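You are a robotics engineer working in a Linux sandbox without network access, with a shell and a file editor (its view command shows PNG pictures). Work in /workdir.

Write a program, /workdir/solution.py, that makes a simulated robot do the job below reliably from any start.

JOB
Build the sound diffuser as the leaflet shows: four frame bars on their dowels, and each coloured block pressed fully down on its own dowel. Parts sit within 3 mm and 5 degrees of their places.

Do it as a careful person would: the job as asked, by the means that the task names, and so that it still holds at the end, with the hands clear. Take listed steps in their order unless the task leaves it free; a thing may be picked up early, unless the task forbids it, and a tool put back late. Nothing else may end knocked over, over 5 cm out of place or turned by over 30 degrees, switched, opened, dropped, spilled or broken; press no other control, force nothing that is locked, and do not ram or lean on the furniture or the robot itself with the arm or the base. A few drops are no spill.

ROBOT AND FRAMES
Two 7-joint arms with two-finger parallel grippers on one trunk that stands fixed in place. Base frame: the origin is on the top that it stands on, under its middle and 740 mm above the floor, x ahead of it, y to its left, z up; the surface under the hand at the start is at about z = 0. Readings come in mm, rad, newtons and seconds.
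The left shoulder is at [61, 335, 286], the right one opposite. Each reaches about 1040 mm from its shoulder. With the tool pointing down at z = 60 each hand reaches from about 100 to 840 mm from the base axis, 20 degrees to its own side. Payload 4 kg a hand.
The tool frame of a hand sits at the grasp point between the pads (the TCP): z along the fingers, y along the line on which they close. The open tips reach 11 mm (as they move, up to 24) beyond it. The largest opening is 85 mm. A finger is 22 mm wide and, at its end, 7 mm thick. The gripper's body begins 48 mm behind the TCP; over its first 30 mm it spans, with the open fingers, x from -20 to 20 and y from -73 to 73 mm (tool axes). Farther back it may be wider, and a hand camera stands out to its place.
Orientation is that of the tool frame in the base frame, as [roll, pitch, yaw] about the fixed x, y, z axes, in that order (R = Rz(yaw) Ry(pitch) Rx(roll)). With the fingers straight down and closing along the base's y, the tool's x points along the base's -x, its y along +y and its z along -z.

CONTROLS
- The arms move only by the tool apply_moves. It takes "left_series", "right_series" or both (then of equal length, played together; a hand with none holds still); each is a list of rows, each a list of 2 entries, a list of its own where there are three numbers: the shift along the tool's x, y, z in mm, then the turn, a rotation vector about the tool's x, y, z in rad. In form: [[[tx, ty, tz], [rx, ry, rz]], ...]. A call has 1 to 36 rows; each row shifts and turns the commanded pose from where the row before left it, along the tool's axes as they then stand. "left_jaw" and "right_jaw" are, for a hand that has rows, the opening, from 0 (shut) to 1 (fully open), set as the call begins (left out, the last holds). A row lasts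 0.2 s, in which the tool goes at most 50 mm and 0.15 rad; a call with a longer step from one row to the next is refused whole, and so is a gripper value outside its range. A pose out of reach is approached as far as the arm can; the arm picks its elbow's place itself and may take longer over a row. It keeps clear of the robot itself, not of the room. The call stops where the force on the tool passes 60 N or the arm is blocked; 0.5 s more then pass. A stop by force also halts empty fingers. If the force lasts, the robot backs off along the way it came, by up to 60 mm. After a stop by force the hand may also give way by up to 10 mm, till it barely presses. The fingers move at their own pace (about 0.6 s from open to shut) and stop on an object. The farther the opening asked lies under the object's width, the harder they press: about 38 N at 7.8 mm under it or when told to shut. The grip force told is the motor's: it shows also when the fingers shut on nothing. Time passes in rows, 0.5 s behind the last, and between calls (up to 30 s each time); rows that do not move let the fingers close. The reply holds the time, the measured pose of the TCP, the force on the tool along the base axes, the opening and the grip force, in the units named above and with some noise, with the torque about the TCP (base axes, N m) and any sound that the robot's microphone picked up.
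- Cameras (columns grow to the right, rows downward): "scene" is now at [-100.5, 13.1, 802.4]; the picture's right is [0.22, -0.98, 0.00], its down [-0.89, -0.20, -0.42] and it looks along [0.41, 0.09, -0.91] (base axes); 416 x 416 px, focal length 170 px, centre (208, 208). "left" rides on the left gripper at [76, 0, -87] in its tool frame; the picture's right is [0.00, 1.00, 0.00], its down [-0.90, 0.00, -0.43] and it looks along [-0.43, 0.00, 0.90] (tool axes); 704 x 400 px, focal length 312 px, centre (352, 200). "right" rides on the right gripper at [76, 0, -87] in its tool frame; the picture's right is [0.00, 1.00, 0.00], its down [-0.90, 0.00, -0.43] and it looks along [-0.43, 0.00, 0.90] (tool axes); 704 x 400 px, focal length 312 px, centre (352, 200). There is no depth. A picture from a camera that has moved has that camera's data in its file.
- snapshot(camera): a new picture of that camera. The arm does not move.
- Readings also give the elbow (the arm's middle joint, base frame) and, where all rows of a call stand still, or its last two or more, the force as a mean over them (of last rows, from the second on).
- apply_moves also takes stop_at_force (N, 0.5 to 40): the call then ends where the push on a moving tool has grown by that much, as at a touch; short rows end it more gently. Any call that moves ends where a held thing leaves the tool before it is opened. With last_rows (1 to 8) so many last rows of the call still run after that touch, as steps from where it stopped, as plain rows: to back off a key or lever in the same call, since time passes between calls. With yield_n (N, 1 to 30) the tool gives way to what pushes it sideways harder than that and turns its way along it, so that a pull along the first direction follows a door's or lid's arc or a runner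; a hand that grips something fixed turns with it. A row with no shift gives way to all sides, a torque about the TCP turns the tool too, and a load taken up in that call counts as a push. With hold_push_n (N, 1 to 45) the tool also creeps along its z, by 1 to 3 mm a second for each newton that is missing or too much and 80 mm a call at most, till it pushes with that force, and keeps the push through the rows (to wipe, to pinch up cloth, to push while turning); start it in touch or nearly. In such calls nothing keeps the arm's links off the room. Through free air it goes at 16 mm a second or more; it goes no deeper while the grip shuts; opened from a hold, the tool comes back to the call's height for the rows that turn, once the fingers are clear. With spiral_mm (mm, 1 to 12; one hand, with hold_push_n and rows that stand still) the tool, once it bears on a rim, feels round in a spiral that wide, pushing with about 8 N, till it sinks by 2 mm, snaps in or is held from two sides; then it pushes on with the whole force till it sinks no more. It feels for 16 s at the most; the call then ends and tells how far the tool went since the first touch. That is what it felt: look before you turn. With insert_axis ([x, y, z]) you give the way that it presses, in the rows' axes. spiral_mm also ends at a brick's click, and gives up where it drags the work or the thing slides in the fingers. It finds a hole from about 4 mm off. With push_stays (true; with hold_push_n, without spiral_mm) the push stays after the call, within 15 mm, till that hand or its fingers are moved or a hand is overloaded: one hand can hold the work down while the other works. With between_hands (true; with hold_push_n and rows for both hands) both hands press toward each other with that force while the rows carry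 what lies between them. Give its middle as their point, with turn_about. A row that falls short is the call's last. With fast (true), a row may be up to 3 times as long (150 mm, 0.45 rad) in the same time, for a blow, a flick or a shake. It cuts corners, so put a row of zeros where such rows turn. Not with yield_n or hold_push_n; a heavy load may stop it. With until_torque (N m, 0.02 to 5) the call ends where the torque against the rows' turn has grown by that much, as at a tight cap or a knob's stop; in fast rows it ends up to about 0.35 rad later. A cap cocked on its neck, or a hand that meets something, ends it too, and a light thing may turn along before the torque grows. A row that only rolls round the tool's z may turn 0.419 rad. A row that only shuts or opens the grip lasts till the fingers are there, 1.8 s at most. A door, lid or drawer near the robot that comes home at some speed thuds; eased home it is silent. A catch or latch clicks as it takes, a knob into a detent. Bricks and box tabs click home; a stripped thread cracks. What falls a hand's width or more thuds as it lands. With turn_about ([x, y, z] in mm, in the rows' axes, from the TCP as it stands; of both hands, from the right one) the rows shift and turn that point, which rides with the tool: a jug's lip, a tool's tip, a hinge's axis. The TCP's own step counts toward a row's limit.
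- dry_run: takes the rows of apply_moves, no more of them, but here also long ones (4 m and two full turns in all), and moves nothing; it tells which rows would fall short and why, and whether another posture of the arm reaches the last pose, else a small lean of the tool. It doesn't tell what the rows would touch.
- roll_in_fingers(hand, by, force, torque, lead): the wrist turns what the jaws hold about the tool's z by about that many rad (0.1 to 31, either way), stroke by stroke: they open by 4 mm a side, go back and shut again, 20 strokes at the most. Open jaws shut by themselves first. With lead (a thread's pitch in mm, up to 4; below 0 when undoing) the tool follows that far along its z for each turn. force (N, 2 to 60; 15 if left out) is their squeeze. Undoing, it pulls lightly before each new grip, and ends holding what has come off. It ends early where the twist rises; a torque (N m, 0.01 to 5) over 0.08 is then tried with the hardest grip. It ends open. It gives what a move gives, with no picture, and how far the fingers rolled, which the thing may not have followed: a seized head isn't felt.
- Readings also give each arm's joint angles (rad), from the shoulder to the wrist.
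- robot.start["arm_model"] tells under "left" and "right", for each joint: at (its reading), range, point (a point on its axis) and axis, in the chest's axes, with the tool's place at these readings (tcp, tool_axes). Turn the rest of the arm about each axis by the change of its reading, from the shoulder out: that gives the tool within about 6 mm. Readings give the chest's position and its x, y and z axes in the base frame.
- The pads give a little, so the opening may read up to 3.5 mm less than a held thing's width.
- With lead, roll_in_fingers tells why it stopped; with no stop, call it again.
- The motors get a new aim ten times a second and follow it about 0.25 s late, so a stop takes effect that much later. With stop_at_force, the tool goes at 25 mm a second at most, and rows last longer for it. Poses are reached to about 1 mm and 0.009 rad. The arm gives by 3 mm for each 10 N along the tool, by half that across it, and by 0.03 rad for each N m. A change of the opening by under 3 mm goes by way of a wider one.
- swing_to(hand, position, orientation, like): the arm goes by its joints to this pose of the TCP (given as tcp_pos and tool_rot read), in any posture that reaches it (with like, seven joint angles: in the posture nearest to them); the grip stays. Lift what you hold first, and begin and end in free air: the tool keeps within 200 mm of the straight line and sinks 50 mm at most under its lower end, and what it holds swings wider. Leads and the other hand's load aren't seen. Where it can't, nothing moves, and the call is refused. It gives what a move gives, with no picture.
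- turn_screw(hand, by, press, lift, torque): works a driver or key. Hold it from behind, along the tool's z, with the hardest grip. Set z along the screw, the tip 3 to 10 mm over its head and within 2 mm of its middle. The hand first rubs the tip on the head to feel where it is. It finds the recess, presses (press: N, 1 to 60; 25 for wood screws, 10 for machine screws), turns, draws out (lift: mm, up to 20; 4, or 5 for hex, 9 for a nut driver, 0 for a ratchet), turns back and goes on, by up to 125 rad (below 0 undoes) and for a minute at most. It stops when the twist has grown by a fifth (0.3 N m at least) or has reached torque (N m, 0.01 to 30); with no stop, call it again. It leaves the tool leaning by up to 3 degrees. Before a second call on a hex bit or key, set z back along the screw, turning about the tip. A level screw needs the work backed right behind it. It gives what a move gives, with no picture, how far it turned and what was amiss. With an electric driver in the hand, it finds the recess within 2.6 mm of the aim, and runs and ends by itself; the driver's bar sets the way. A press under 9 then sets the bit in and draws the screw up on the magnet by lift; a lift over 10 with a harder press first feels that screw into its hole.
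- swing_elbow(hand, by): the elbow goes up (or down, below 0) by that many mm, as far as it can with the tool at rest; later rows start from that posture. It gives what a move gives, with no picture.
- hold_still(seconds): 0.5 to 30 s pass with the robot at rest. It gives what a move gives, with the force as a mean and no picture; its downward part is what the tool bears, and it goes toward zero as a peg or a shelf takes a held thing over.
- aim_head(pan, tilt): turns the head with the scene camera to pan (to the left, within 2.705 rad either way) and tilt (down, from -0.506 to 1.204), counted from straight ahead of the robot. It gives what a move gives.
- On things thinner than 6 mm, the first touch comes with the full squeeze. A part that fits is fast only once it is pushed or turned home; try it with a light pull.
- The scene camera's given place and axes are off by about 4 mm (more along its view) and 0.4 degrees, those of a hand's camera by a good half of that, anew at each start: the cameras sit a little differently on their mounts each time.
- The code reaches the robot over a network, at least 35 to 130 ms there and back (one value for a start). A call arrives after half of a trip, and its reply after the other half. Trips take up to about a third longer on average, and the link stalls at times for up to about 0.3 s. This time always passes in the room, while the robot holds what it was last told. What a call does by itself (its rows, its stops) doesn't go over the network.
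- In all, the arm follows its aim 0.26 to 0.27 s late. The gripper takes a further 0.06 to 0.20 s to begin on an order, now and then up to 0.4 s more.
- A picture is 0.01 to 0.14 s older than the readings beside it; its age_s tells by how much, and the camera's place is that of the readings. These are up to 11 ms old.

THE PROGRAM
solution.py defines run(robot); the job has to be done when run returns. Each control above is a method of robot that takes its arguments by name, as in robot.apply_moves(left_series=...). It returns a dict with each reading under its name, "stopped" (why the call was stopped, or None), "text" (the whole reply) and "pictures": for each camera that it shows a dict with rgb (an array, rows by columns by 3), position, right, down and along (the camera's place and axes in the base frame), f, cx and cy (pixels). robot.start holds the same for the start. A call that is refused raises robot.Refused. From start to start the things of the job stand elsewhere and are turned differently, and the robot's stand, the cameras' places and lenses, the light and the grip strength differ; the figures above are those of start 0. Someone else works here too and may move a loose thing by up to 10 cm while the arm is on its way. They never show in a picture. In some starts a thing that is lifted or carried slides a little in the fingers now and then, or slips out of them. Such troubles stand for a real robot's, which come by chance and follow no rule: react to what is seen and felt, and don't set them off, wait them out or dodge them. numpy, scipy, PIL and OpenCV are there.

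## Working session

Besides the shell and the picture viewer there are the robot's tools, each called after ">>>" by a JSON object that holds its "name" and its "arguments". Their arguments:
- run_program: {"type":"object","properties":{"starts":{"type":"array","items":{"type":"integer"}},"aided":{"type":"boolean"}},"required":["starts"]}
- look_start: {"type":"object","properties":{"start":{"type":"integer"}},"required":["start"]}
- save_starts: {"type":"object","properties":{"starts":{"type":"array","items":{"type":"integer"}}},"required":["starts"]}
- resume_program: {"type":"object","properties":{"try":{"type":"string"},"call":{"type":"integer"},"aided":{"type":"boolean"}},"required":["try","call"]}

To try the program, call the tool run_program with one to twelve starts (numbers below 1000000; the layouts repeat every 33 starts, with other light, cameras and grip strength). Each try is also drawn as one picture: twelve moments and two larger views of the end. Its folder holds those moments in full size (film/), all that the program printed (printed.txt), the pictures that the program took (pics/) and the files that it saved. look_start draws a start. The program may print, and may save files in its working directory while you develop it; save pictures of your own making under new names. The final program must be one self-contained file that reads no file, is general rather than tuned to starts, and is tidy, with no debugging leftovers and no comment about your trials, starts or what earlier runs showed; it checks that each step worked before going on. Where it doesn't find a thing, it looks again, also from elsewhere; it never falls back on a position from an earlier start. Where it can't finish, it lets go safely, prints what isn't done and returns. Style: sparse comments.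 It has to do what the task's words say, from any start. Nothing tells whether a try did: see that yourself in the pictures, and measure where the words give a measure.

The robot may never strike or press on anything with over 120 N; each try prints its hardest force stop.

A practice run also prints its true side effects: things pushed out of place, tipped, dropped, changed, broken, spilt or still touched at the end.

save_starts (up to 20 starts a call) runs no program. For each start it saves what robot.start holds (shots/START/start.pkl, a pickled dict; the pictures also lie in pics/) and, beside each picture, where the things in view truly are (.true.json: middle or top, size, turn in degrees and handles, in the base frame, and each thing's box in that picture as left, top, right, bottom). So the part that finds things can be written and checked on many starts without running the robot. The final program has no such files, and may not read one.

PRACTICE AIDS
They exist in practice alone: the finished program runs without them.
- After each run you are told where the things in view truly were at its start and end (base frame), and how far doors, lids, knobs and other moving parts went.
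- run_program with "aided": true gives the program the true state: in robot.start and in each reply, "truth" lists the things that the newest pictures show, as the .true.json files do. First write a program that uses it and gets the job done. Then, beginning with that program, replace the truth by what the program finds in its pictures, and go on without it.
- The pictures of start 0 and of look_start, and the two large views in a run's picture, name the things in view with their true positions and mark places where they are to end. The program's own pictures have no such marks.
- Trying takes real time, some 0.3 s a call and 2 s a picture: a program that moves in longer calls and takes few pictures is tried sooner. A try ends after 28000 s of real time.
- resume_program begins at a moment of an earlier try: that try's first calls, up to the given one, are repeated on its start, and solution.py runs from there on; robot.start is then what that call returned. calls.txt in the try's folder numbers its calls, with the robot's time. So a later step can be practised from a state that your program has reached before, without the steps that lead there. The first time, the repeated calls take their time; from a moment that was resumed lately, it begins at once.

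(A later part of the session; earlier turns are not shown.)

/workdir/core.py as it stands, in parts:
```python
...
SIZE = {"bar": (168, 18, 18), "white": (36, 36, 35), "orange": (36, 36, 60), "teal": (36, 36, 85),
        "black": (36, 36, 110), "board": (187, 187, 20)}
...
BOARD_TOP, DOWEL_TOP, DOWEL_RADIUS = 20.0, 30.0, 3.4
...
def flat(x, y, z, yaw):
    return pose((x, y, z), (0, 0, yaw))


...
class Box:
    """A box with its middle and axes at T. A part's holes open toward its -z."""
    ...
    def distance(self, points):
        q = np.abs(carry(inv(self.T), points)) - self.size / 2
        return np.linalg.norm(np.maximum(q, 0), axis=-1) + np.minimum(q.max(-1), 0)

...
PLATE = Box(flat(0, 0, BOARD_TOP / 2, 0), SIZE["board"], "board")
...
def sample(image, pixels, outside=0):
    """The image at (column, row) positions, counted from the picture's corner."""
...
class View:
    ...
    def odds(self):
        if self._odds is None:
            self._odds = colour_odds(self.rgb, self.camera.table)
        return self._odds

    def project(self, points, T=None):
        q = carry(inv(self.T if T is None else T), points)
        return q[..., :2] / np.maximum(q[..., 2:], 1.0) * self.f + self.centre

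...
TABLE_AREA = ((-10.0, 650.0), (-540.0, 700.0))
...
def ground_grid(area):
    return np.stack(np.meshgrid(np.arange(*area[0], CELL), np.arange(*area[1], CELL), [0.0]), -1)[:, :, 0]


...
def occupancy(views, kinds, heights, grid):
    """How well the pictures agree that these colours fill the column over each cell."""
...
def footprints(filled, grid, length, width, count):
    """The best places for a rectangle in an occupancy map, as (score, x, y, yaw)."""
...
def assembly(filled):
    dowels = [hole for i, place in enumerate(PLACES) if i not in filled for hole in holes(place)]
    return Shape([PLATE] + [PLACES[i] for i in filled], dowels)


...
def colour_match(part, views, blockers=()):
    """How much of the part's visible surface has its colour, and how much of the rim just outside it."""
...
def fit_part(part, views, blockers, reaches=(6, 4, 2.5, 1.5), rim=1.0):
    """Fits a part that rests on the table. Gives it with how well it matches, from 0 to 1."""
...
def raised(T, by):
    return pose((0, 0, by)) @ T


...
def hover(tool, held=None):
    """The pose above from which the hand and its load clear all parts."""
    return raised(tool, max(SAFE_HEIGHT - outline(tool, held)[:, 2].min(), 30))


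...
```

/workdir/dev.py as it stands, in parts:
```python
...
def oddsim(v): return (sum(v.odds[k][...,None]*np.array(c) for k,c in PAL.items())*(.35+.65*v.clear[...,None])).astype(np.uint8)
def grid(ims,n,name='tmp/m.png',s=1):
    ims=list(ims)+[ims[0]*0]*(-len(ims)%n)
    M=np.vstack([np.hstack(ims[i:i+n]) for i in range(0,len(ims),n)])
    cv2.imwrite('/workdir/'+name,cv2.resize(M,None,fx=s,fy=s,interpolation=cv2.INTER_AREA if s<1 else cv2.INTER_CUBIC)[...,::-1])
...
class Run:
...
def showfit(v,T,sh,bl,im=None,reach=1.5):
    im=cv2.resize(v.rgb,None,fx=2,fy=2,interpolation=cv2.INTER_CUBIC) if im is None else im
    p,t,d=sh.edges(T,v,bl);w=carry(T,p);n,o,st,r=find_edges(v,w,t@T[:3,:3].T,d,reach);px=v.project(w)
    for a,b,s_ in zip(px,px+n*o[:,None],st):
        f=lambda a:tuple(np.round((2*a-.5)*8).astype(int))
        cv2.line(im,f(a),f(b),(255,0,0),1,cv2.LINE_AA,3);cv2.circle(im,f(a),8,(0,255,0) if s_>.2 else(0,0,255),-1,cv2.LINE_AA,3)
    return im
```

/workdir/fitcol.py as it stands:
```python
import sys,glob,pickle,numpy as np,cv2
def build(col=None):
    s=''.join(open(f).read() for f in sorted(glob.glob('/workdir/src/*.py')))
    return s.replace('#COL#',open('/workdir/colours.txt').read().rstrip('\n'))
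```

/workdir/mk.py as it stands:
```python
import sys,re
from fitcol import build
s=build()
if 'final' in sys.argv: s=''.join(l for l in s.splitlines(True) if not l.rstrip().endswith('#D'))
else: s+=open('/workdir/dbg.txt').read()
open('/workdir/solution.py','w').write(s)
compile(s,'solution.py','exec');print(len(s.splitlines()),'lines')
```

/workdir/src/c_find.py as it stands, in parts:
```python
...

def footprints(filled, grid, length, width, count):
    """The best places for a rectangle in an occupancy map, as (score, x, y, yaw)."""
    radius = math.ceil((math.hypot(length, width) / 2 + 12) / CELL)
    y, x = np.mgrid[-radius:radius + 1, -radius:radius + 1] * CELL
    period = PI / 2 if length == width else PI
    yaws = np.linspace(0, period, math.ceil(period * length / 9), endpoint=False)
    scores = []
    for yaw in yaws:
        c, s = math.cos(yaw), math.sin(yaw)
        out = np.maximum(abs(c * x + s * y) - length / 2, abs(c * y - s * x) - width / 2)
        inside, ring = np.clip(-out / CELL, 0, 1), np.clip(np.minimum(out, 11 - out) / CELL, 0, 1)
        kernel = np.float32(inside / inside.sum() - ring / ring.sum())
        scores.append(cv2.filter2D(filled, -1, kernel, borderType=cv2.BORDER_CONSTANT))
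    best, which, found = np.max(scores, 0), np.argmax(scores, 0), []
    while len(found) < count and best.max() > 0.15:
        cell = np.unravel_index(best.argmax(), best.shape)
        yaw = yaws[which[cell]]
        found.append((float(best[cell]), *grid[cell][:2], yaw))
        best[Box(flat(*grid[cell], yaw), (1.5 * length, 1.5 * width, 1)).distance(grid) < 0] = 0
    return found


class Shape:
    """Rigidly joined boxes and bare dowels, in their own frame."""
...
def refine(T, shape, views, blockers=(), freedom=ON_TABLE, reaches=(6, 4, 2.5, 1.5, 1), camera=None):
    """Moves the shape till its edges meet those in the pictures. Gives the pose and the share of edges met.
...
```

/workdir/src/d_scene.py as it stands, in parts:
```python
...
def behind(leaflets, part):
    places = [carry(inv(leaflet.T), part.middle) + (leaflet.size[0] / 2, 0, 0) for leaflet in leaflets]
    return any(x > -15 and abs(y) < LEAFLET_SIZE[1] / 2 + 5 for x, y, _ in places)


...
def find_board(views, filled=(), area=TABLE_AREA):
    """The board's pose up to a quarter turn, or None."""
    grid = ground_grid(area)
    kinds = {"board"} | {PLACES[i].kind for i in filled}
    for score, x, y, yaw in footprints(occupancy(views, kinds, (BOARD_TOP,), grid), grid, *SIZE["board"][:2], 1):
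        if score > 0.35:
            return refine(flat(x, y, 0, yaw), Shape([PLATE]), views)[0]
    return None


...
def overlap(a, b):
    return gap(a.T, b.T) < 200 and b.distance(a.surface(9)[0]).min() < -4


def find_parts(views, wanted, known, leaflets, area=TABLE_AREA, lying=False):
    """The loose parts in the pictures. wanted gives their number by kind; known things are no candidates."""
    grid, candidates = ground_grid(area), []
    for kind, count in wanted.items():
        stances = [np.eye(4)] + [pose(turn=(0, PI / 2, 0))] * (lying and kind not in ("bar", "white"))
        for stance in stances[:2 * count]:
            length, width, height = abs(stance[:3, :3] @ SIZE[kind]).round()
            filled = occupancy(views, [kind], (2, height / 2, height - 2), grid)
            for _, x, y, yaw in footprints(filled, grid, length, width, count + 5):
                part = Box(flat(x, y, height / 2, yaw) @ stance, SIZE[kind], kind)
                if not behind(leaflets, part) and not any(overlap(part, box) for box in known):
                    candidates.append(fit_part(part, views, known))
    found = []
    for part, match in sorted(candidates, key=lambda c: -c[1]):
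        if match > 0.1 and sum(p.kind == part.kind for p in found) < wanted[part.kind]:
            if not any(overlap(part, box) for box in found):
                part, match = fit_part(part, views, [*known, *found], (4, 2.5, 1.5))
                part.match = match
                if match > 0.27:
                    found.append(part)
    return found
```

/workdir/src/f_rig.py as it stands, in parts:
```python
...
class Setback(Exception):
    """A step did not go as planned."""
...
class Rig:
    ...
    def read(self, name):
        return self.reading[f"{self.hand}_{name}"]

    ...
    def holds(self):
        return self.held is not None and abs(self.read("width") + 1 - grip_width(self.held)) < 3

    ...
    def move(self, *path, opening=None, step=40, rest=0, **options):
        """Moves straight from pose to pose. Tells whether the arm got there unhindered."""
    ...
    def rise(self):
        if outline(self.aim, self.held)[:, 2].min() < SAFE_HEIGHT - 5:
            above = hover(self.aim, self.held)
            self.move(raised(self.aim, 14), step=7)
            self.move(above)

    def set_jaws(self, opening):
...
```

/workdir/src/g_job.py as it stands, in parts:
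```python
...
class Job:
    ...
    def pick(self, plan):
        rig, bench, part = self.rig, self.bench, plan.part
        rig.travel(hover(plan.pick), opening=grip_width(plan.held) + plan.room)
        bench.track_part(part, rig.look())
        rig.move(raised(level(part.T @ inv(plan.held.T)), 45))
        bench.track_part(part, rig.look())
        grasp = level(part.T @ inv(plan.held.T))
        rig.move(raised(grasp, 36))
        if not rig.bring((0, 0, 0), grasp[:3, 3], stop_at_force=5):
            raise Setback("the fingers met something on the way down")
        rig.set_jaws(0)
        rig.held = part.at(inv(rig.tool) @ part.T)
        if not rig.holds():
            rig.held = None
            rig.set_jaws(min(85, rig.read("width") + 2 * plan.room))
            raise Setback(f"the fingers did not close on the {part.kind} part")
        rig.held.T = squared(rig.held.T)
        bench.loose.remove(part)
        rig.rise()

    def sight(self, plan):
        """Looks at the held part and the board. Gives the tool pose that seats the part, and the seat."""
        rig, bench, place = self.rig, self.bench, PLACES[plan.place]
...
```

View /workdir/tmp/m.png

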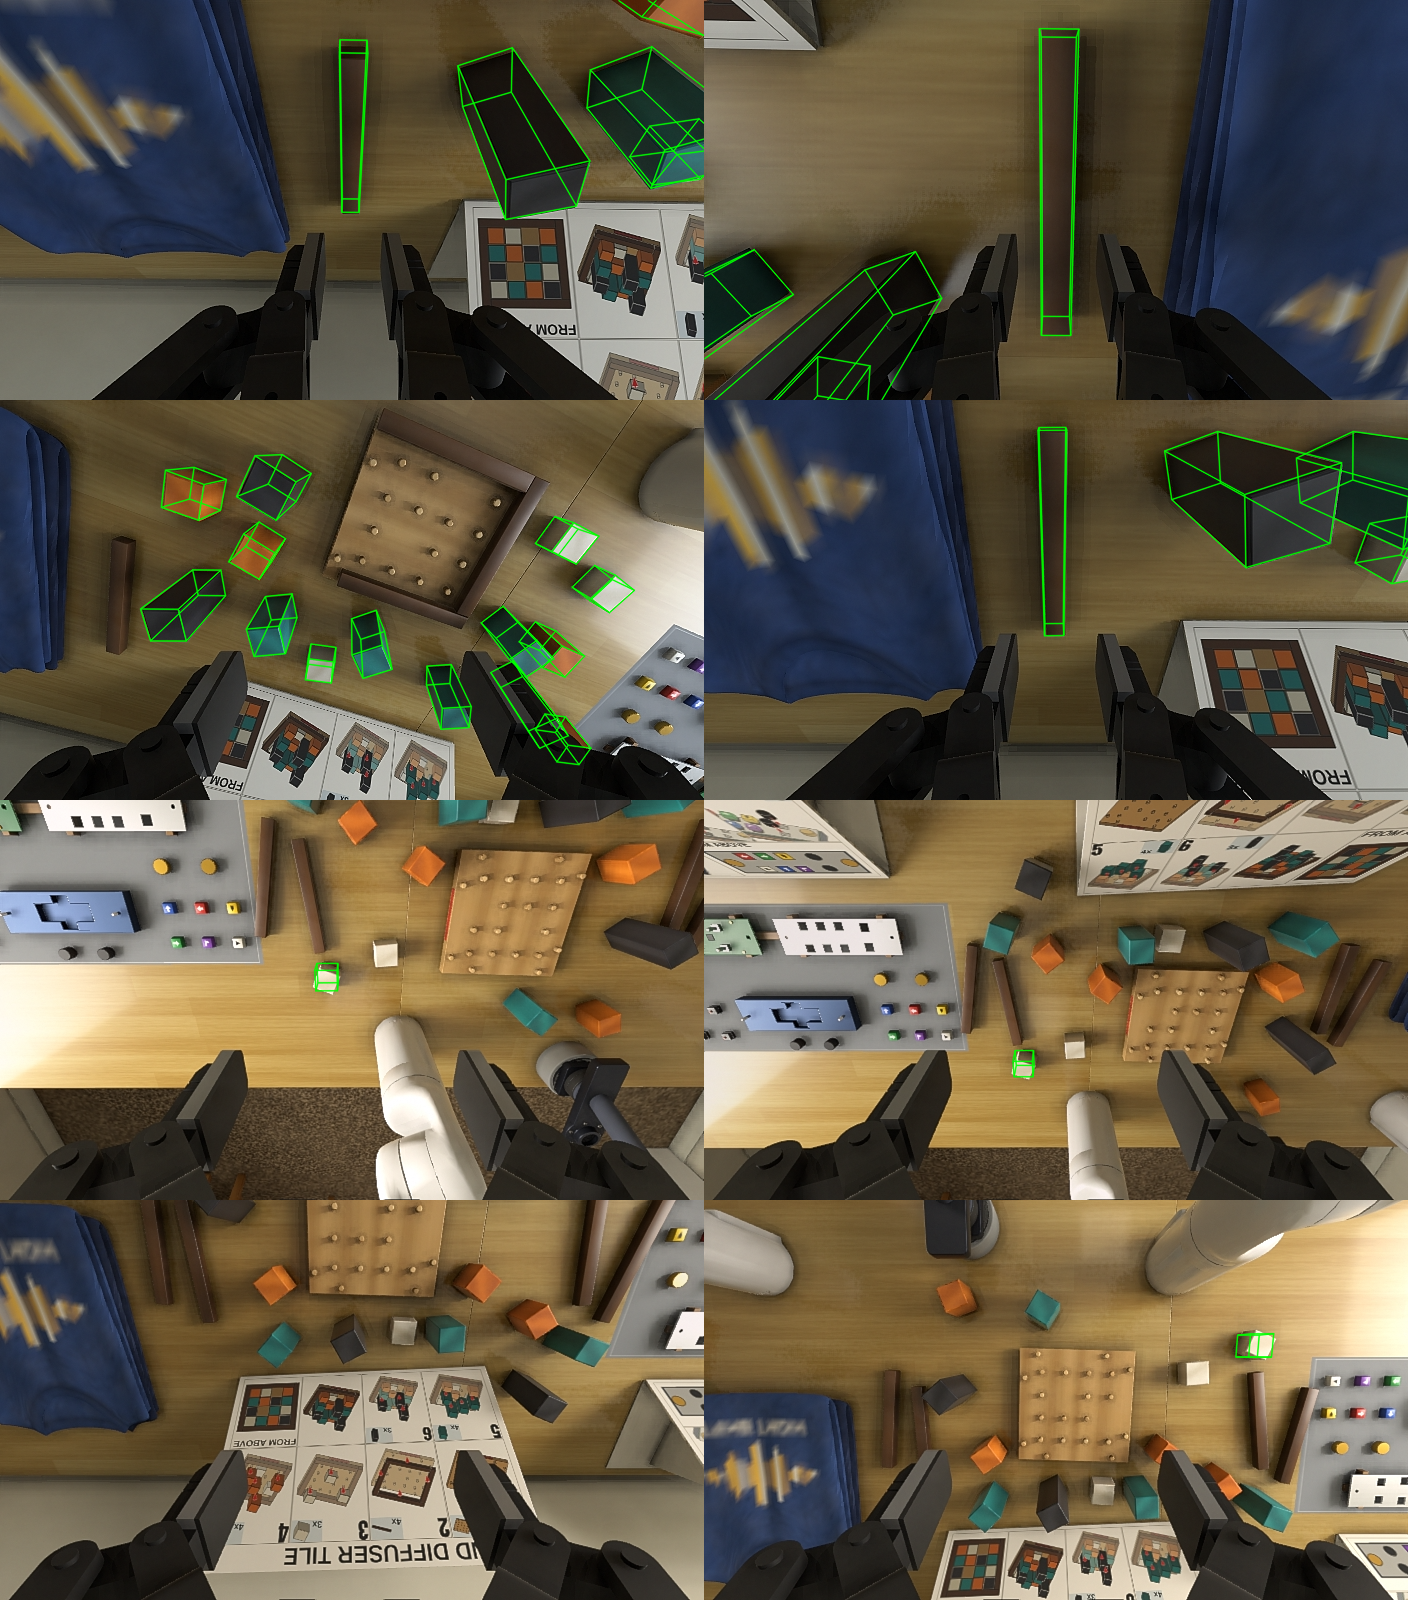

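```bash
cd /workdir && cat > t7.py <<'E'
from dev import *
R=Run('013_start12')
V=[R[i] for i in range(14)]
g=ground_grid(TABLE_AREA)
f=occupancy(V,['white'],(2,17,33),g)
print([np.round(x,2) for x in footprints(f,g,36,36,8)])
b=R[15]
for s,x,y,yaw in footprints(f,g,36,36,8):
    p,m=fit_part(Box(flat(x,y,17.5,yaw),SIZE['white'],'white'),V,b.built);print(p.middle,m,colour_match(p,V))
ims=[]
for i in (0,1,3,7):
    v=V[i];c=v.project(np.array([187,461,17.]))
    x,y=int(np.clip(c[0]-100,0,504)),int(np.clip(c[1]-80,0,240))
    ims+=[v.rgb[y:y+160,x:x+200],oddsim(v)[y:y+160,x:x+200]]
grid(ims,4,s=1.5)
E
python t7.py; cat colours.txt
```

```text
[array([  0.74, 434.  , 219.  ,   0.  ]), array([  0.53, 227.  , 366.  ,   0.  ]), array([  0.48, 518.  , 261.  ,   0.  ]), array([  0.48, 527.  ,  66.  ,   0.  ]), array([  0.42, 452.  , 684.  ,   0.  ]), array([  0.42, 632.  , -39.  ,   0.  ]), array([  0.41, 425.  , 684.  ,   0.  ]), array([  0.41, 275.  , 681.  ,   0.  ])]
[432.75 219.32  17.5 ] 0.5749297187120043 (0.855313241481781, 0.1541198492050171)
[230.21 364.98  17.5 ] 0.5329903517287481 (0.8179526925086975, 0.15346206724643707)
[519.78 261.33  17.5 ] 0.19798903367877554 (0.8619717359542847, 0.43419766426086426)
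[528.01  66.06  17.5 ] 0.18930036294536412 (0.6880711317062378, 0.2719326615333557)
[450.02 685.12  17.5 ] 0.11932664825049225 (0.794850766658783, 0.523354172706604)
[631.6  -37.37  17.5 ] 0.06914539021962618 (0.670421302318573, 0.5176318883895874)
[423.02 685.64  17.5 ] 0.14822845256279243 (0.8320913314819336, 0.4691954255104065)
[272.51 679.97  17.5 ] 0.11235389661475596 (0.47078007459640503, 0.2086474448442459)
    "table": ((-0.038, 0.015, -0.007), (0.204, 0.094, 0.032), (-0.52, -0.62, 0.86)),
    "board": ((0.124, -0.018, 0.033), (0.134, 0.04, 0.02), (-0.48, -0.73, 0.76)),
    "bar": ((-0.685, -0.14, 0.09), (0.347, 0.123, 0.059), (-0.83, -0.75, 0.87)),
    "white": ((0.305, -0.308, -0.131), (0.364, 0.092, 0.047), (-0.9, -0.9, 0.96)),
    "orange": ((-0.28, 0.388, 0.392), (0.34, 0.19, 0.061), (-0.6, -0.78, 0.8)),
    "teal": ((-0.242, -0.361, -0.813), (0.347, 0.09, 0.172), (-0.82, -0.46, 0.63)),
    "black": ((-0.866, -0.357, -0.122), (0.297, 0.114, 0.054), (-0.67, -0.72, 0.87)),
```

View /workdir/tmp/m.png

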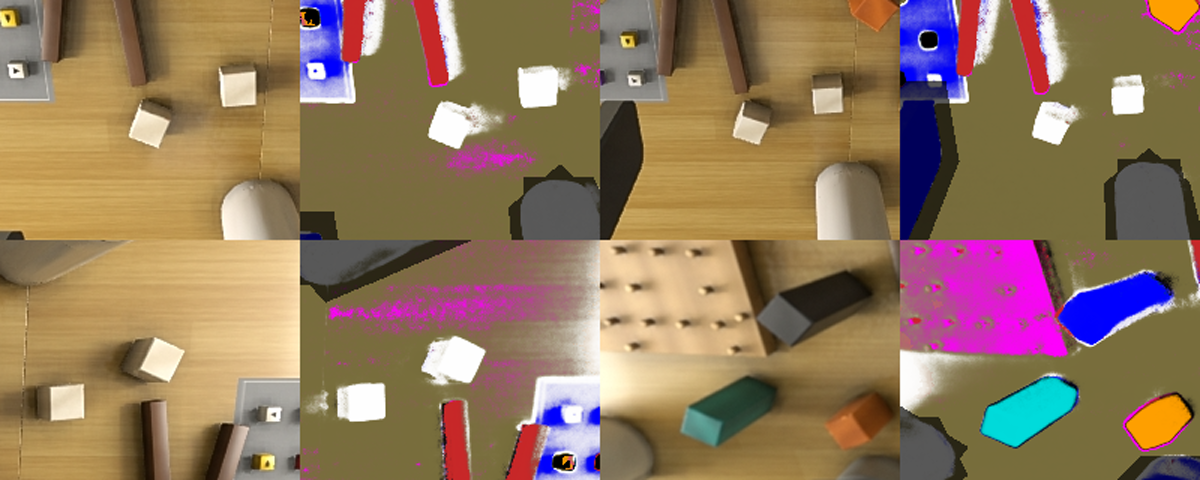

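```bash
cd /workdir && cat > t7.py <<'E'
from dev import *
R=Run('013_start12')
V=[R[i] for i in range(14)]
g=ground_grid(TABLE_AREA)
f=occupancy(V,['white'],(2,17,33),g)
print([tuple(np.round(x,2).tolist()) for x in footprints(f,g,36,36,22)])
P=np.array([187,461,0.])
for v in V:
    px=v.project(P+[[0,0,2],[0,0,17],[0,0,33]])
    print(v.hand,px[1].round(),sample(v.clear,px),sample(v.odds['white'],px))
grid([np.dstack([np.uint8(255*f.transpose()[::-1,::-1])]*3)],1,s=2.5)
E
python t7.py
```

```text
[(0.74, 434.0, 219.0, 0.0), (0.53, 227.0, 366.0, 0.0), (0.48, 518.0, 261.0, 0.0), (0.48, 527.0, 66.0, 0.0), (0.42, 452.0, 684.0, 0.0), (0.42, 632.0, -39.0, 0.0), (0.41, 425.0, 684.0, 0.0), (0.41, 275.0, 681.0, 0.0), (0.4, 515.0, 354.0, 0.22), (0.39, 632.0, 411.0, 0.0), (0.39, 182.0, 462.0, 1.35), (0.38, 632.0, 666.0, 0.0), (0.38, 521.0, 165.0, 0.0), (0.38, 530.0, -39.0, 0.0), (0.37, 329.0, 684.0, 0.0), (0.36, 632.0, 270.0, 0.0), (0.35, 539.0, 666.0, 0.0), (0.35, 632.0, 54.0, 0.0), (0.35, 221.0, 684.0, 0.0), (0.34, 632.0, 144.0, 0.0), (0.34, 329.0, 615.0, 0.0), (0.32, 317.0, -387.0, 0.67)]
left [327. 177.] [1. 1. 1.] [1. 1. 1.]
left [320. 263.] [1. 1. 1.] [0.73 1.   1.  ]
left [610. -68.] [0. 0. 0.] [0. 0. 0.]
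left [550. 146.] [1. 1. 1.] [0.99 1.   1.  ]
left [699. 139.] [1. 1. 0.] [0.93 0.99 0.  ]
left [375. 400.] [1.  0.5 0. ] [0.9 0.4 0. ]
left [ 21. 164.] [1. 1. 1.] [0.91 0.99 1.  ]
right [-111.  180.] [0. 0. 0.] [0. 0. 0.]
right [-42. 266.] [0. 0. 0.] [0. 0. 0.]
right [751. -65.] [0. 0. 0.] [0. 0. 0.]
right [658. 148.] [1. 1. 1.] [0.1  1.   0.99]
right [695. 107.] [1. 1. 0.] [0.39 1.   0.  ]
right [ 308. -575.] [0. 0. 0.] [0. 0. 0.]
right [ 33. 173.] [1. 1. 1.] [0.04 1.   1.  ]
```

View /workdir/tmp/m.png

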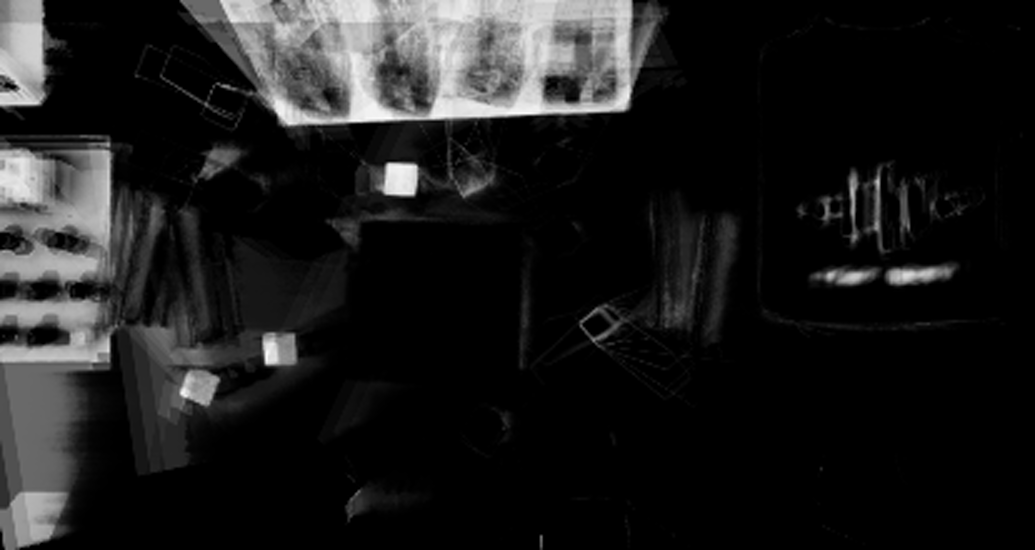

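```bash
cd /workdir && python - <<'E'
import re
def sub(f,a,b):
    s=open(f).read();assert s.count(a)==1,(f,a,s.count(a));open(f,'w').write(s.replace(a,b))
sub('src/c_find.py','def footprints(filled, grid, length, width, count):\n    """The best places for a rectangle in an occupancy map, as (score, x, y, yaw)."""','def footprints(filled, grid, length, width, least):\n    """Places for a rectangle in an occupancy map that score at least so much, best first, as (x, y, yaw)."""')
sub('src/c_find.py','kernel, borderType=cv2.BORDER_CONSTANT))\n    best, which, found = np.max(scores, 0), np.argmax(scores, 0), []\n    while len(found) < count and best.max() > 0.15:','kernel))\n    best, which = np.max(scores, 0), np.argmax(scores, 0)\n    while best.max() > least:')
sub('src/c_find.py','        found.append((float(best[cell]), *grid[cell][:2], yaw))\n','        yield *grid[cell][:2], yaw\n'.replace('yield *grid[cell][:2], yaw','yield (*grid[cell][:2], yaw)'))
sub('src/c_find.py','.distance(grid) < 0] = 0\n    return found\n','.distance(grid) < 0] = 0\n')
sub('src/d_scene.py','''    for score, x, y, yaw in footprints(occupancy(views, kinds, (BOARD_TOP,), grid), grid, *SIZE["board"][:2], 1):
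        if score > 0.35:
            return refine(flat(x, y, 0, yaw), Shape([PLATE]), views)[0]
''','''    for x, y, yaw in footprints(occupancy(views, kinds, (BOARD_TOP,), grid), grid, *SIZE["board"][:2], 0.35):
        return refine(flat(x, y, 0, yaw), Shape([PLATE]), views)[0]
''')
sub('src/d_scene.py','''            for _, x, y, yaw in footprints(filled, grid, length, width, count + 5):
                part = Box(flat(x, y, height / 2, yaw) @ stance, SIZE[kind], kind)
                if not behind(leaflets, part) and not any(overlap(part, box) for box in known):
                    candidates.append(fit_part(part, views, known))
''','''            parts = (Box(flat(x, y, height / 2, yaw) @ stance, SIZE[kind], kind)
                     for x, y, yaw in footprints(filled, grid, length, width, 0.15))
            free = (p for p in parts if not behind(leaflets, p) and not any(overlap(p, box) for box in known))
            candidates += [fit_part(part, views, known) for part in itertools.islice(free, count + 7)]
''')
sub('src/f_rig.py','''            above = hover(self.aim, self.held)
            self.move(raised(self.aim, 14), step=7)
            self.move(above)
''','''            self.move(raised(self.aim, 7), raised(self.aim, 20), hover(self.aim, self.held))
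''')
sub('src/g_job.py','''        bench.loose.remove(part)
        rig.rise()
''','''        bench.loose.remove(part)
        rig.rise()
        if not rig.holds():
            raise Setback(f"the {part.kind} part slipped out")
''')
E
python mk.py; cat t3.py | head -40
```

```text
1349 lines
from dev import *
ims=[];sets=[]
def draw(v,boxes,im=None,col=(0,255,0)):
    im=v.rgb.copy() if im is None else im
    for b in boxes:
        c=b.corners()
        if carry(inv(v.T),c)[:,2].min()<10:continue
        p=np.round((v.project(c)-.5)*8).astype(int)
        for i in range(8):
            for j in(1,2,4):
                if not i&j:cv2.line(im,tuple(p[i]),tuple(p[i|j]),col,1,cv2.LINE_AA,3)
    return im
if __name__=='__main__':
  for i in [int(a) for a in sys.argv[1:]] or IDS:
    V,cams,T=load(i);S=[v for v in V if v.tag=='survey'];t0=time.time()
    L=find_leaflets(S);B=find_board(S)
    P=find_parts(S,{k:sum(p.kind==k for p in PLACES) for k in STEPS},[PLATE.at(B@PLATE.T)],L)
    print('== start',i,[l.corners()[:,0].min().round() for l in L],len(P),'min match',sorted((round(p.match,2),p.kind) for p in P)[:3])
    for h in HANDS:
        C=[v for v in V if v.tag=='cal' and v.hand==h]
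        sh=Shape([PLATE],[x for p in PLACES[:4] for x in holes(p)]+[((c-1.5)*PITCH,(r-1.5)*PITCH,0) for r in range(4) for c in range(4)])
        B1,sup,n=refine(B,sh,C,P,reaches=(8,6,4,2.9,2,1.5),camera=cams[h])
        B1,m=orient_board(B1,C,P)
        B1,sup,n=refine(B1,assembly([]),C,P,reaches=(2,1.5,1,1),camera=cams[h])
        e=cams[h].error
        print(h[0],B1[:2,3],np.degrees(yaw_of(B1)).round(2),'true',[(t.middle[:2],np.degrees(yaw_of(t.T)).round()) for t in T if t.kind=='board'][0],'m %.2f sup %.2f'%(m,sup),n,e[:3,3],1000*Rotation.from_matrix(e[:3,:3]).as_rotvec())
    P=[fit_part(p,S,[q for q in P if q is not p]+[PLATE.at(B1@PLATE.T)]) for p in P]
    E=[(gap(t.T,p.T),abs(np.degrees(wrap(yaw_of(t.T)-yaw_of(p.T),PI/2)))) for t in T for p,m in P if t.kind==p.kind and gap(t.T,p.T)<15]
    print(len(E),'of',len(T)-1,np.mean(E,0),np.max(E,0),'min',min(m for p,m in P),'t',round(time.time()-t0,1))
    ims.append(draw(V[2],L+[p for p,m in P]));sets.append((V,[p for p,m in P]+[PLATE.at(B1@PLATE.T)]))
  grid(ims[:6],2)
  if len(sets)>8:fitcolours(sets)
```

>>> {"name": "run_program", "arguments": {"starts": [2,5,6,7,8,9]}}

```text
start 2: the program ran to its end; ended at 724 s after 481 calls; force stops 0; side effects: none; picture: runs/014_start2/film.png
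truly, at the start (base frame, mm): diffuser back board middle [334.0, -22.0, 15.0], turned -95.0 degrees; frame bar middle [299.0, 357.0, 9.0], turned -176.0 degrees; frame bar middle [389.0, -251.0, 9.0], turned -7.0 degrees; frame bar middle [262.0, 302.0, 9.0], turned 179.0 degrees; frame bar middle [369.0, -338.0, 9.0], turned 169.0 degrees; white block middle [363.0, 153.0, 18.0], turned -147.0 degrees; white block middle [496.0, -309.0, 18.0], turned 25.0 degrees; white block middle [136.0, 199.0, 18.0], turned 108.0 degrees; orange block middle [138.0, -209.0, 30.0], turned -135.0 degrees; orange block middle [473.0, 173.0, 30.0], turned 17.0 degrees; orange block middle [98.0, -121.0, 30.0], turned 179.0 degrees; orange block middle [140.0, 124.0, 30.0], turned -46.0 degrees; teal block middle [287.0, -187.0, 43.0], turned -142.0 degrees; teal block middle [210.0, 120.0, 43.0], turned 177.0 degrees; teal block middle [353.0, -187.0, 43.0], turned -153.0 degrees; teal block middle [280.0, 195.0, 43.0], turned 35.0 degrees
truly, at the end (base frame, mm): diffuser back board middle [335.0, -20.0, 15.0], turned -95.0 degrees; frame bar middle [333.0, 65.0, 29.0], turned 175.0 degrees; frame bar middle [338.0, -105.0, 29.0], turned 175.0 degrees; frame bar middle [250.0, -22.0, 29.0], turned 85.0 degrees; frame bar middle [420.0, -18.0, 29.0], turned 85.0 degrees; white block middle [358.0, 34.0, 38.0], turned 176.0 degrees; white block middle [277.0, -34.0, 38.0], turned -95.0 degrees; white block middle [387.0, -81.0, 38.0], turned -4.0 degrees; orange block middle [284.0, 41.0, 50.0], turned 85.0 degrees; orange block middle [315.0, -37.0, 50.0], turned -95.0 degrees; orange block middle [274.0, -72.0, 50.0], turned 175.0 degrees; orange block middle [393.0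, -6.0, 50.0], turned 176.0 degrees; teal block middle [355.0, -3.0, 63.0], turned -95.0 degrees; teal block middle [321.0, 38.0, 63.0], turned 85.0 degrees; teal block middle [390.0, -43.0, 63.0], turned 85.0 degrees; teal block middle [312.0, -75.0, 63.0], turned -94.0 degrees
setback: the bar part is not where it was
placed 18

start 5: the program ran to its end; ended at 700 s after 476 calls; force stops 0; side effects: none; picture: runs/014_start5/film.png
truly, at the start (base frame, mm): diffuser back board middle [314.0, 88.0, 15.0], turned -91.0 degrees; frame bar middle [306.0, 326.0, 9.0], turned -4.0 degrees; frame bar middle [268.0, -174.0, 9.0], turned -167.0 degrees; frame bar middle [286.0, 436.0, 9.0], turned -179.0 degrees; frame bar middle [285.0, -231.0, 9.0], turned -2.0 degrees; white block middle [89.0, 162.0, 18.0], turned 176.0 degrees; white block middle [451.0, 86.0, 18.0], turned 116.0 degrees; white block middle [419.0, 258.0, 18.0], turned 172.0 degrees; orange block middle [162.0, 114.0, 30.0], turned -153.0 degrees; orange block middle [174.0, 358.0, 30.0], turned 0.0 degrees; orange block middle [452.0, -4.0, 30.0], turned -169.0 degrees; orange block middle [346.0, 243.0, 30.0], turned -141.0 degrees; teal block middle [320.0, -50.0, 43.0], turned 31.0 degrees; teal block middle [479.0, 399.0, 43.0], turned 100.0 degrees; teal block middle [203.0, -83.0, 43.0], turned -122.0 degrees; teal block middle [277.0, 252.0, 43.0], turned -88.0 degrees
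truly, at the end (base frame, mm): diffuser back board middle [314.0, 88.0, 15.0], turned -91.0 degrees; frame bar middle [321.0, 3.0, 29.0], turned 179.0 degrees; frame bar middle [229.0, 80.0, 29.0], turned -91.0 degrees; frame bar middle [399.0, 96.0, 29.0], turned -91.0 degrees; frame bar middle [306.0, 173.0, 29.0], turned 179.0 degrees; white block middle [369.0, 31.0, 38.0], turned 89.0 degrees; white block middle [257.0, 70.0, 38.0], turned 89.0 degrees; white block middle [334.0, 144.0, 38.0], turned 89.0 degrees; orange block middle [371.0, 106.0, 50.0], turned 89.0 degrees; orange block middle [257.0, 33.0, 50.0], turned -91.0 degrees; orange block middle [295.0, 70.0, 50.0], turned 179.0 degrees; orange block middle [259.0, 145.0, 50.0], turned 179.0 degrees; teal block middle [296.0, 145.0, 63.0], turned 89.0 degrees; teal block middle [370.0, 68.0, 63.0], turned 88.0 degrees; teal block middle [333.0, 106.0, 63.0], turned -91.0 degrees; teal block middle [294.0, 32.0, 63.0], turned 179.0 degrees
setback: the bar part is not where it was
placed 18

start 6: the program ran to its end; ended at 762 s after 509 calls; force stops 0; side effects: none; picture: runs/014_start6/film.png
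truly, at the start (base frame, mm): diffuser back board middle [325.0, 190.0, 15.0], turned -90.0 degrees; frame bar middle [251.0, 478.0, 9.0], turned -176.0 degrees; frame bar middle [280.0, -86.0, 9.0], turned 175.0 degrees; frame bar middle [463.0, 526.0, 9.0], turned -28.0 degrees; frame bar middle [408.0, -145.0, 9.0], turned 174.0 degrees; white block middle [461.0, 306.0, 18.0], turned 157.0 degrees; white block middle [148.0, 64.0, 18.0], turned -124.0 degrees; white block middle [159.0, 321.0, 18.0], turned 178.0 degrees; orange block middle [159.0, 180.0, 30.0], turned 135.0 degrees; orange block middle [456.0, 374.0, 30.0], turned -99.0 degrees; orange block middle [130.0, 258.0, 30.0], turned 35.0 degrees; orange block middle [295.0, 400.0, 30.0], turned -94.0 degrees; teal block middle [466.0, 195.0, 43.0], turned -61.0 degrees; teal block middle [257.0, 342.0, 43.0], turned 106.0 degrees; teal block middle [365.0, 0.0, 43.0], turned -110.0 degrees; teal block middle [368.0, 385.0, 43.0], turned 93.0 degrees
truly, at the end (base frame, mm): diffuser back board middle [330.0, 194.0, 15.0], turned -90.0 degrees; frame bar middle [415.0, 203.0, 29.0], turned -90.0 degrees; frame bar middle [321.0, 278.0, 29.0], turned 180.0 degrees; frame bar middle [339.0, 110.0, 29.0], turned 0.0 degrees; frame bar middle [245.0, 186.0, 29.0], turned -90.0 degrees; white block middle [349.0, 250.0, 38.0], turned -180.0 degrees; white block middle [273.0, 176.0, 38.0], turned 90.0 degrees; white block middle [386.0, 138.0, 38.0], turned 90.0 degrees; orange block middle [386.0, 213.0, 50.0], turned 1.0 degrees; orange block middle [274.0, 251.0, 50.0], turned -179.0 degrees; orange block middle [273.0, 138.0, 50.0], turned -90.0 degrees; orange block middle [311.0, 176.0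, 50.0], turned -91.0 degrees; teal block middle [311.0, 251.0, 63.0], turned -90.0 degrees; teal block middle [311.0, 138.0, 63.0], turned 0.0 degrees; teal block middle [386.0, 175.0, 63.0], turned -180.0 degrees; teal block middle [349.0, 213.0, 64.0], turned 0.0 degrees
setback: the arm was held up on its way
placed 18

start 7: the program ran to its end; ended at 296 s after 177 calls; force stops 0; side effects: dif bar2 is still touched; picture: runs/014_start7/film.png
truly, at the start (base frame, mm): diffuser back board middle [325.0, 90.0, 15.0], turned -90.0 degrees; frame bar middle [347.0, 362.0, 9.0], turned -177.0 degrees; frame bar middle [135.0, -111.0, 9.0], turned 60.0 degrees; frame bar middle [419.0, 438.0, 9.0], turned 20.0 degrees; frame bar middle [300.0, -183.0, 9.0], turned -3.0 degrees; white block middle [240.0, 229.0, 18.0], turned -153.0 degrees; white block middle [170.0, 36.0, 18.0], turned 102.0 degrees; white block middle [53.0, 200.0, 18.0], turned 8.0 degrees; orange block middle [167.0, 179.0, 30.0], turned 148.0 degrees; orange block middle [196.0, 379.0, 30.0], turned 168.0 degrees; orange block middle [447.0, -86.0, 30.0], turned 145.0 degrees; orange block middle [336.0, 310.0, 30.0], turned -173.0 degrees; teal block middle [354.0, -105.0, 43.0], turned 143.0 degrees; teal block middle [412.0, 256.0, 43.0], turned -160.0 degrees; teal block middle [571.0, -178.0, 43.0], turned -19.0 degrees; teal block middle [466.0, 171.0, 43.0], turned -59.0 degrees
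truly, at the end (base frame, mm): diffuser back board middle [325.0, 91.0, 15.0], turned -90.0 degrees; frame bar middle [347.0, 362.0, 9.0], turned -177.0 degrees; frame bar middle [334.0, 7.0, 29.0], turned 180.0 degrees; frame bar middle [230.0, 620.0, 374.0], turned 46.0 degrees; frame bar middle [409.0, 100.0, 29.0], turned -90.0 degrees; white block middle [240.0, 229.0, 18.0], turned -153.0 degrees; white block middle [170.0, 36.0, 18.0], turned 102.0 degrees; white block middle [53.0, 200.0, 18.0], turned 8.0 degrees; orange block middle [167.0, 179.0, 30.0], turned 148.0 degrees; orange block middle [196.0, 379.0, 30.0], turned 168.0 degrees; orange block middle [447.0, -86.0, 30.0], turned 145.0 degrees; orange block middle [336.0, 310.0, 30.0], turned -173.0 degrees; teal block middle [354.0, -105.0, 43.0], turned 143.0 degrees; teal block middle [412.0, 256.0, 43.0], turned -160.0 degrees; teal block middle [571.0, -178.0, 43.0], turned -19.0 degrees; teal block middle [466.0, 171.0, 43.0], turned -59.0 degrees
setback: the board is not where it was
setback: the board is not where it was
setback: the board is not where it was
setback: the board is not where it was
placed 2

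start 8: the program crashed; ended at 703 s after 466 calls; force stops 0; side effects: dif teal0 is still touched; picture: runs/014_start8/film.png
truly, at the start (base frame, mm): diffuser back board middle [333.0, 107.0, 15.0], turned -91.0 degrees; frame bar middle [390.0, 322.0, 9.0], turned -174.0 degrees; frame bar middle [304.0, -173.0, 9.0], turned -178.0 degrees; frame bar middle [373.0, 436.0, 9.0], turned 163.0 degrees; frame bar middle [344.0, -234.0, 9.0], turned 9.0 degrees; white block middle [126.0, 255.0, 18.0], turned 9.0 degrees; white block middle [471.0, -164.0, 18.0], turned 108.0 degrees; white block middle [476.0, 190.0, 18.0], turned 141.0 degrees; orange block middle [91.0, 126.0, 30.0], turned 34.0 degrees; orange block middle [187.0, 247.0, 30.0], turned -76.0 degrees; orange block middle [332.0, -56.0, 30.0], turned 44.0 degrees; orange block middle [161.0, 175.0, 30.0], turned -132.0 degrees; teal block middle [113.0, -145.0, 43.0], turned 114.0 degrees; teal block middle [352.0, 252.0, 43.0], turned 97.0 degrees; teal block middle [188.0, -115.0, 43.0], turned 15.0 degrees; teal block middle [255.0, 292.0, 43.0], turned 158.0 degrees
truly, at the end (base frame, mm): diffuser back board middle [331.0, 108.0, 15.0], turned -91.0 degrees; frame bar middle [340.0, 24.0, 29.0], turned -1.0 degrees; frame bar middle [323.0, 192.0, 29.0], turned -1.0 degrees; frame bar middle [416.0, 116.0, 29.0], turned -91.0 degrees; frame bar middle [247.0, 99.0, 29.0], turned 90.0 degrees; white block middle [387.0, 51.0, 38.0], turned 180.0 degrees; white block middle [350.0, 164.0, 38.0], turned -91.0 degrees; white block middle [275.0, 90.0, 38.0], turned 89.0 degrees; orange block middle [388.0, 126.0, 50.0], turned -91.0 degrees; orange block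 middle [275.0, 165.0, 50.0], turned 179.0 degrees; orange block middle [274.0, 52.0, 50.0], turned 89.0 degrees; orange block middle [312.0, 89.0, 50.0], turned 90.0 degrees; teal block middle [235.0, 625.0, 384.0], turned -134.0 degrees; teal block middle [313.0, 164.0, 63.0], turned -1.0 degrees; teal block middle [388.0, 95.0, 92.0], turned 0.0 degrees; teal block middle [255.0, 292.0, 43.0], turned 158.0 degrees
setback: the bar part is not where it was
setback: the teal part slipped out
setback: the teal part did not go onto its dowel
setback: the teal part did not go onto its dowel
placed 12
Traceback (most recent call last):
  File "solution.py", line 1307, in run
    job.build()
    ~~~~~~~~~^^
  File "solution.py", line 1301, in build
    rig.park()
    ~~~~~~~~^^
  File "solution.py", line 877, in park
    self.swing_home()
    ~~~~~~~~~~~~~~~^^
  File "solution.py", line 864, in swing_home
    self.reading = self.robot.swing_to(
                   ~~~~~~~~~~~~~~~~~~~^
Refused: it found no way there; nothing moved

start 9: the program ran to its end; ended at 622 s after 384 calls; force stops 0; side effects: none; picture: runs/014_start9/film.png
truly, at the start (base frame, mm): diffuser back board middle [325.0, 190.0, 15.0], turned -90.0 degrees; frame bar middle [334.0, 453.0, 9.0], turned 177.0 degrees; frame bar middle [315.0, -62.0, 9.0], turned 162.0 degrees; frame bar middle [337.0, 536.0, 9.0], turned 6.0 degrees; frame bar middle [337.0, -137.0, 9.0], turned 172.0 degrees; white block middle [148.0, -108.0, 18.0], turned 125.0 degrees; white block middle [269.0, 367.0, 18.0], turned 41.0 degrees; orange block middle [427.0, 55.0, 30.0], turned 142.0 degrees; orange block middle [193.0, 345.0, 30.0], turned 22.0 degrees; orange block middle [102.0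, 101.0, 30.0], turned 72.0 degrees; teal block middle [167.0, 209.0, 43.0], turned 173.0 degrees; teal block middle [450.0, 391.0, 43.0], turned -27.0 degrees; teal block middle [285.0, 17.0, 43.0], turned 122.0 degrees; teal block middle [469.0, 313.0, 43.0], turned -18.0 degrees; black block middle [517.0, -118.0, 55.0], turned 1.0 degrees; black block middle [343.0, 368.0, 55.0], turned -33.0 degrees
truly, at the end (base frame, mm): diffuser back board middle [318.0, 191.0, 15.0], turned -90.0 degrees; frame bar middle [310.0, 275.0, 29.0], turned 180.0 degrees; frame bar middle [234.0, 182.0, 29.0], turned -90.0 degrees; frame bar middle [403.0, 199.0, 29.0], turned -90.0 degrees; frame bar middle [327.0, 106.0, 29.0], turned 0.0 degrees; white block middle [262.0, 172.0, 38.0], turned -91.0 degrees; white block middle [337.0, 247.0, 38.0], turned 90.0 degrees; white block middle [375.0, 134.0, 38.0], turned 0.0 degrees; orange block middle [375.0, 209.0, 50.0], turned 0.0 degrees; orange block middle [193.0, 345.0, 30.0], turned 22.0 degrees; orange block middle [99.0, -450.0, 18.0], turned -127.0 degrees; teal block middle [167.0, 209.0, 43.0], turned 173.0 degrees; teal block middle [450.0, 391.0, 43.0], turned -27.0 degrees; teal block middle [285.0, 17.0, 43.0], turned 122.0 degrees; teal block middle [469.0, 313.0, 43.0], turned -18.0 degrees; black block middle [517.0, -118.0, 55.0], turned 1.0 degrees
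setback: the bar part did not go onto its dowel
setback: the arm was held up on its way
setback: the orange part did not go onto its dowel
setback: the orange part did not go onto its dowel
placed 8
```

```bash
cd /workdir && for r in 2 5 8; do echo == $r; grep -B4 -A4 "part is not where" runs/014_start$r/log.txt | grep -v " pic" | cut -c1-170; done; echo == 6; grep -B3 -A2 "SETBACK" runs/014_start6/log.txt | cut -c1-420;  echo == 7; grep -B9 -A1 "SETBACK" runs/014_start7/log.txt | grep -v "  mv" | cut -c1-170 | head -30
```

```text
== 2
  part [0.36 0.51 0.  ] 0.1 0.92
      mv 156.4 l [300.7 358.   77.5] e [ 0.5 -0.9  0.2] [ 0.  2. -2.] F [0.3, -0.2, 0.2] w 34.5 q3 -0.35  
  part [5.19 3.79 0.  ] 3.62 0.0
SETBACK the bar part is not where it was
      mv 158.0 l [300.7 358.  166.1] e [ 0.8 -2.5 -0.6] [ 1. -5. -0.] F [-0.3, 0.0, 0.5] w 34.5 q3 -0.43  
      mv 161.7 l [348.2 362.3 290. ] e [ 0.4  0.6 -0.8] [ 2. -4. -2.] F [-0.2, -0.5, 0.7] w 84.8 q3 -0.38  
      mv 166.1 l [348.2 362.3 290. ] e [ 0.1  0.9 -0.6] [-4.  3.  5.] F [0.1, 0.3, -0.2] w 84.8 q3 -0.35  
== 5
  part [-0.04 -0.71  0.  ] 0.01 0.99
      mv 87.1 r [ 270.9 -173.7   77.5] e [-0.1  1.3 -0.2] [-1.  5. -1.] F [0.2, -0.1, 0.3] w 34.4 q3 -0.26  
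  part [4.17 3.08 0.  ] 1.24 0.08
SETBACK the bar part is not where it was
      mv 88.7 r [ 270.9 -173.7  166.1] e [-0.2  1.1  0.8] [ 2. -1. -0.] F [-0.5, 0.1, -0.4] w 34.4 q3 -0.3  
      mv 93.6 r [ 292.1 -156.2  290. ] e [ 0.4  1.  -1.2] [ 0. -0.  1.] F [-0.5, 0.2, 0.4] w 85.1 q3 -0.32  
      mv 98.0 r [ 292.1 -156.2  290. ] e [-0.1  1.2 -1. ] [-1.  3.  3.] F [-0.1, 0.2, -0.5] w 85.1 q3 -0.33  
== 8
  part [-0.59 -0.52  0.  ] 0.23 0.99
      mv 119.6 l [374.3 434.6  77.5] e [-0.4 -0.7 -0.1] [-3.  3. -5.] F [0.5, -0.6, 1.0] w 33.7 q3 -0.25  
  part [ 3.12 -5.    0.  ] 0.82 0.0
SETBACK the bar part is not where it was
      mv 121.3 l [374.3 434.6 166.1] e [ 0.6 -0.8  0.8] [ 1. -2.  2.] F [0.4, 1.6, 0.0] w 33.7 q3 -0.3  
      mv 124.9 l [373.7 433.  290. ] e [ 0.4  0.7 -0.1] [ 3. -3. -3.] F [-0.1, 0.5, -0.2] w 85.1 q3 -0.38  
      mv 129.3 l [373.7 433.  290. ] e [ 0.4 -0.  -0.7] [-2. -0.  2.] F [-0.1, 0.0, -0.3] w 85.1 q3 -0.23  
== 6
      mv 267.4 r [149.8  64.5  38.5] e [-2.7 -1.8 -0.9] [-6.  1. -1.] F [0.2, 0.5, -0.2] w 36.0 q3 -0.68  
      mv 269.3 r [149.8  64.5 180.5] e [-4.  -1.7 -0.6] [-6.  1. -1.] F [-0.8, 0.3, -0.8] w 36.0 q3 -0.94  
      mv 271.8 r [268.9 172.1 180.5] e [-82.6 -84.2  92.4] [  -2.    6. 1995.] F [-0.1, -0.3, 0.3] w 0.1 q3 -0.83 stopped in row 10 (right hand): the held thing left the tool; the commanded pose is now the measured one {'heard': 'thud', 'stopped in row 10 (right hand)': 'the held thing left the tool; the commanded pose is now the measured one'}
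SETBACK the arm was held up on its way
      mv 275.1 r [186.5  88.2 290. ] e [0.2 0.9 0.9] [-1.  3.  4.] F [0.7, 0.0, -0.6] w 84.9 q3 -1.09  
    pic 41
== 7
  down 3.49  [-0.3, -0.3, 0.8]
  press -1.63  [-1.9, -0.9, 5.2] [0.0, -0.25, 0.06]
    pic 28
  held [-0.01  0.09 -0.31] [-0.02  0.01 -0.18] 0.75 0.83 1.67 
  board [ 9.06 -1.02 -2.75] -3.52 0.35 166
SETBACK the board is not where it was
--
  down 6.85  [-1.1, -0.3, 0.6]
  press 6.75  [-3.7, 3.3, 19.9] [0.0, 0.09, 0.05]
  press -1.04  [-0.8, -1.3, -0.8] [-0.03, 0.01, 0.02]
    pic 34
  held [-0.04 -0.22 -0.21] [-0.05 -0.   -0.3 ] 0.79 0.81 0.48 
  board [ 8.14  0.46 -2.01] -4.08 0.36 172
SETBACK the board is not where it was
--
  down 3.5  [2.6, -1.4, -1.1]
  press -2.08  [0.0, -0.2, 3.3] [0.01, -0.13, 0.12]
    pic 40
  held [-0.8  -0.01 -1.05] [-0.02 -0.02 -0.17] 0.79 0.82 0.79 
  board [ 7.26  1.6  -1.68] -3.61 0.35 164
SETBACK the board is not where it was
--
  down 2.81  [-0.7, -2.2, 0.8]
  press -2.08  [-0.8, -2.6, 7.8] [-0.06, 0.15, -0.06]
    pic 46
  held [-0.65 -0.02 -1.21] [-0.03 -0.02 -0.22] 0.82 0.82 1.33 
  board [10.42 -1.54 -3.7 ] -4.51 0.34 185
SETBACK the board is not where it was
```

```bash
cd /workdir && sed -n '/PLAN bar/,$p' runs/014_start7/log.txt | grep -v "  mv" | sed -n 28,46p | cut -c1-170; cat > t7.py <<'E'
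from dev import *
R=Run('014_start7')
ims=[]
for i in (27,28):
    v=R[i];ims.append(showfit(v,v.board,assembly(v.filled),v.loose+v.load,reach=3))
grid(ims,1,s=.8)
E
python t7.py
```

```text
  held [ 0.03 -0.1  -0.28] [-0.    0.02 -0.1 ] 0.95 0.86 1.53 
  board [ 0.21 -0.25 -0.56] 0.02 0.95 217
  off [-0.47  0.18 -0.22]
  down 2.88  [-0.4, -2.6, 0.0]
  press -0.52  [-1.4, -0.9, 8.6] [0.08, 0.11, -0.02]
    pic 23
  held [0.1  0.31 0.9 ] [ 0.02 -0.02  0.15] 0.91 0.93 1.31 
  board [ 0.13 -0.09 -0.59] -0.02 0.78 137
  RESID left bar [0.18 0.75 1.55] 0.1 [-0.5, -2.3, 3.8]
PLAN bar left [420. 438.   9.] 1 [315. 174.  29.] 1.2 (-2.79, -0.15) (3.14, -0.15) [ 0.6  0.  23.7] 16.0
    pic 24
  part [-0.61 -0.2   0.  ] 0.16 0.85
    pic 25
  part [-0.32 -0.3   0.  ] 0.16 0.92
    pic 26
  held [-0.71  0.02  1.86] [-0.02 -0.08  0.08] 0.73 0.87 5.2 
  board [0.13 0.4  0.37] 0.02 0.9 278
    pic 27
  held [ 0.15 -0.06  1.37] [-0.01 -0.08  0.14] 0.81 0.85 4.42 
```

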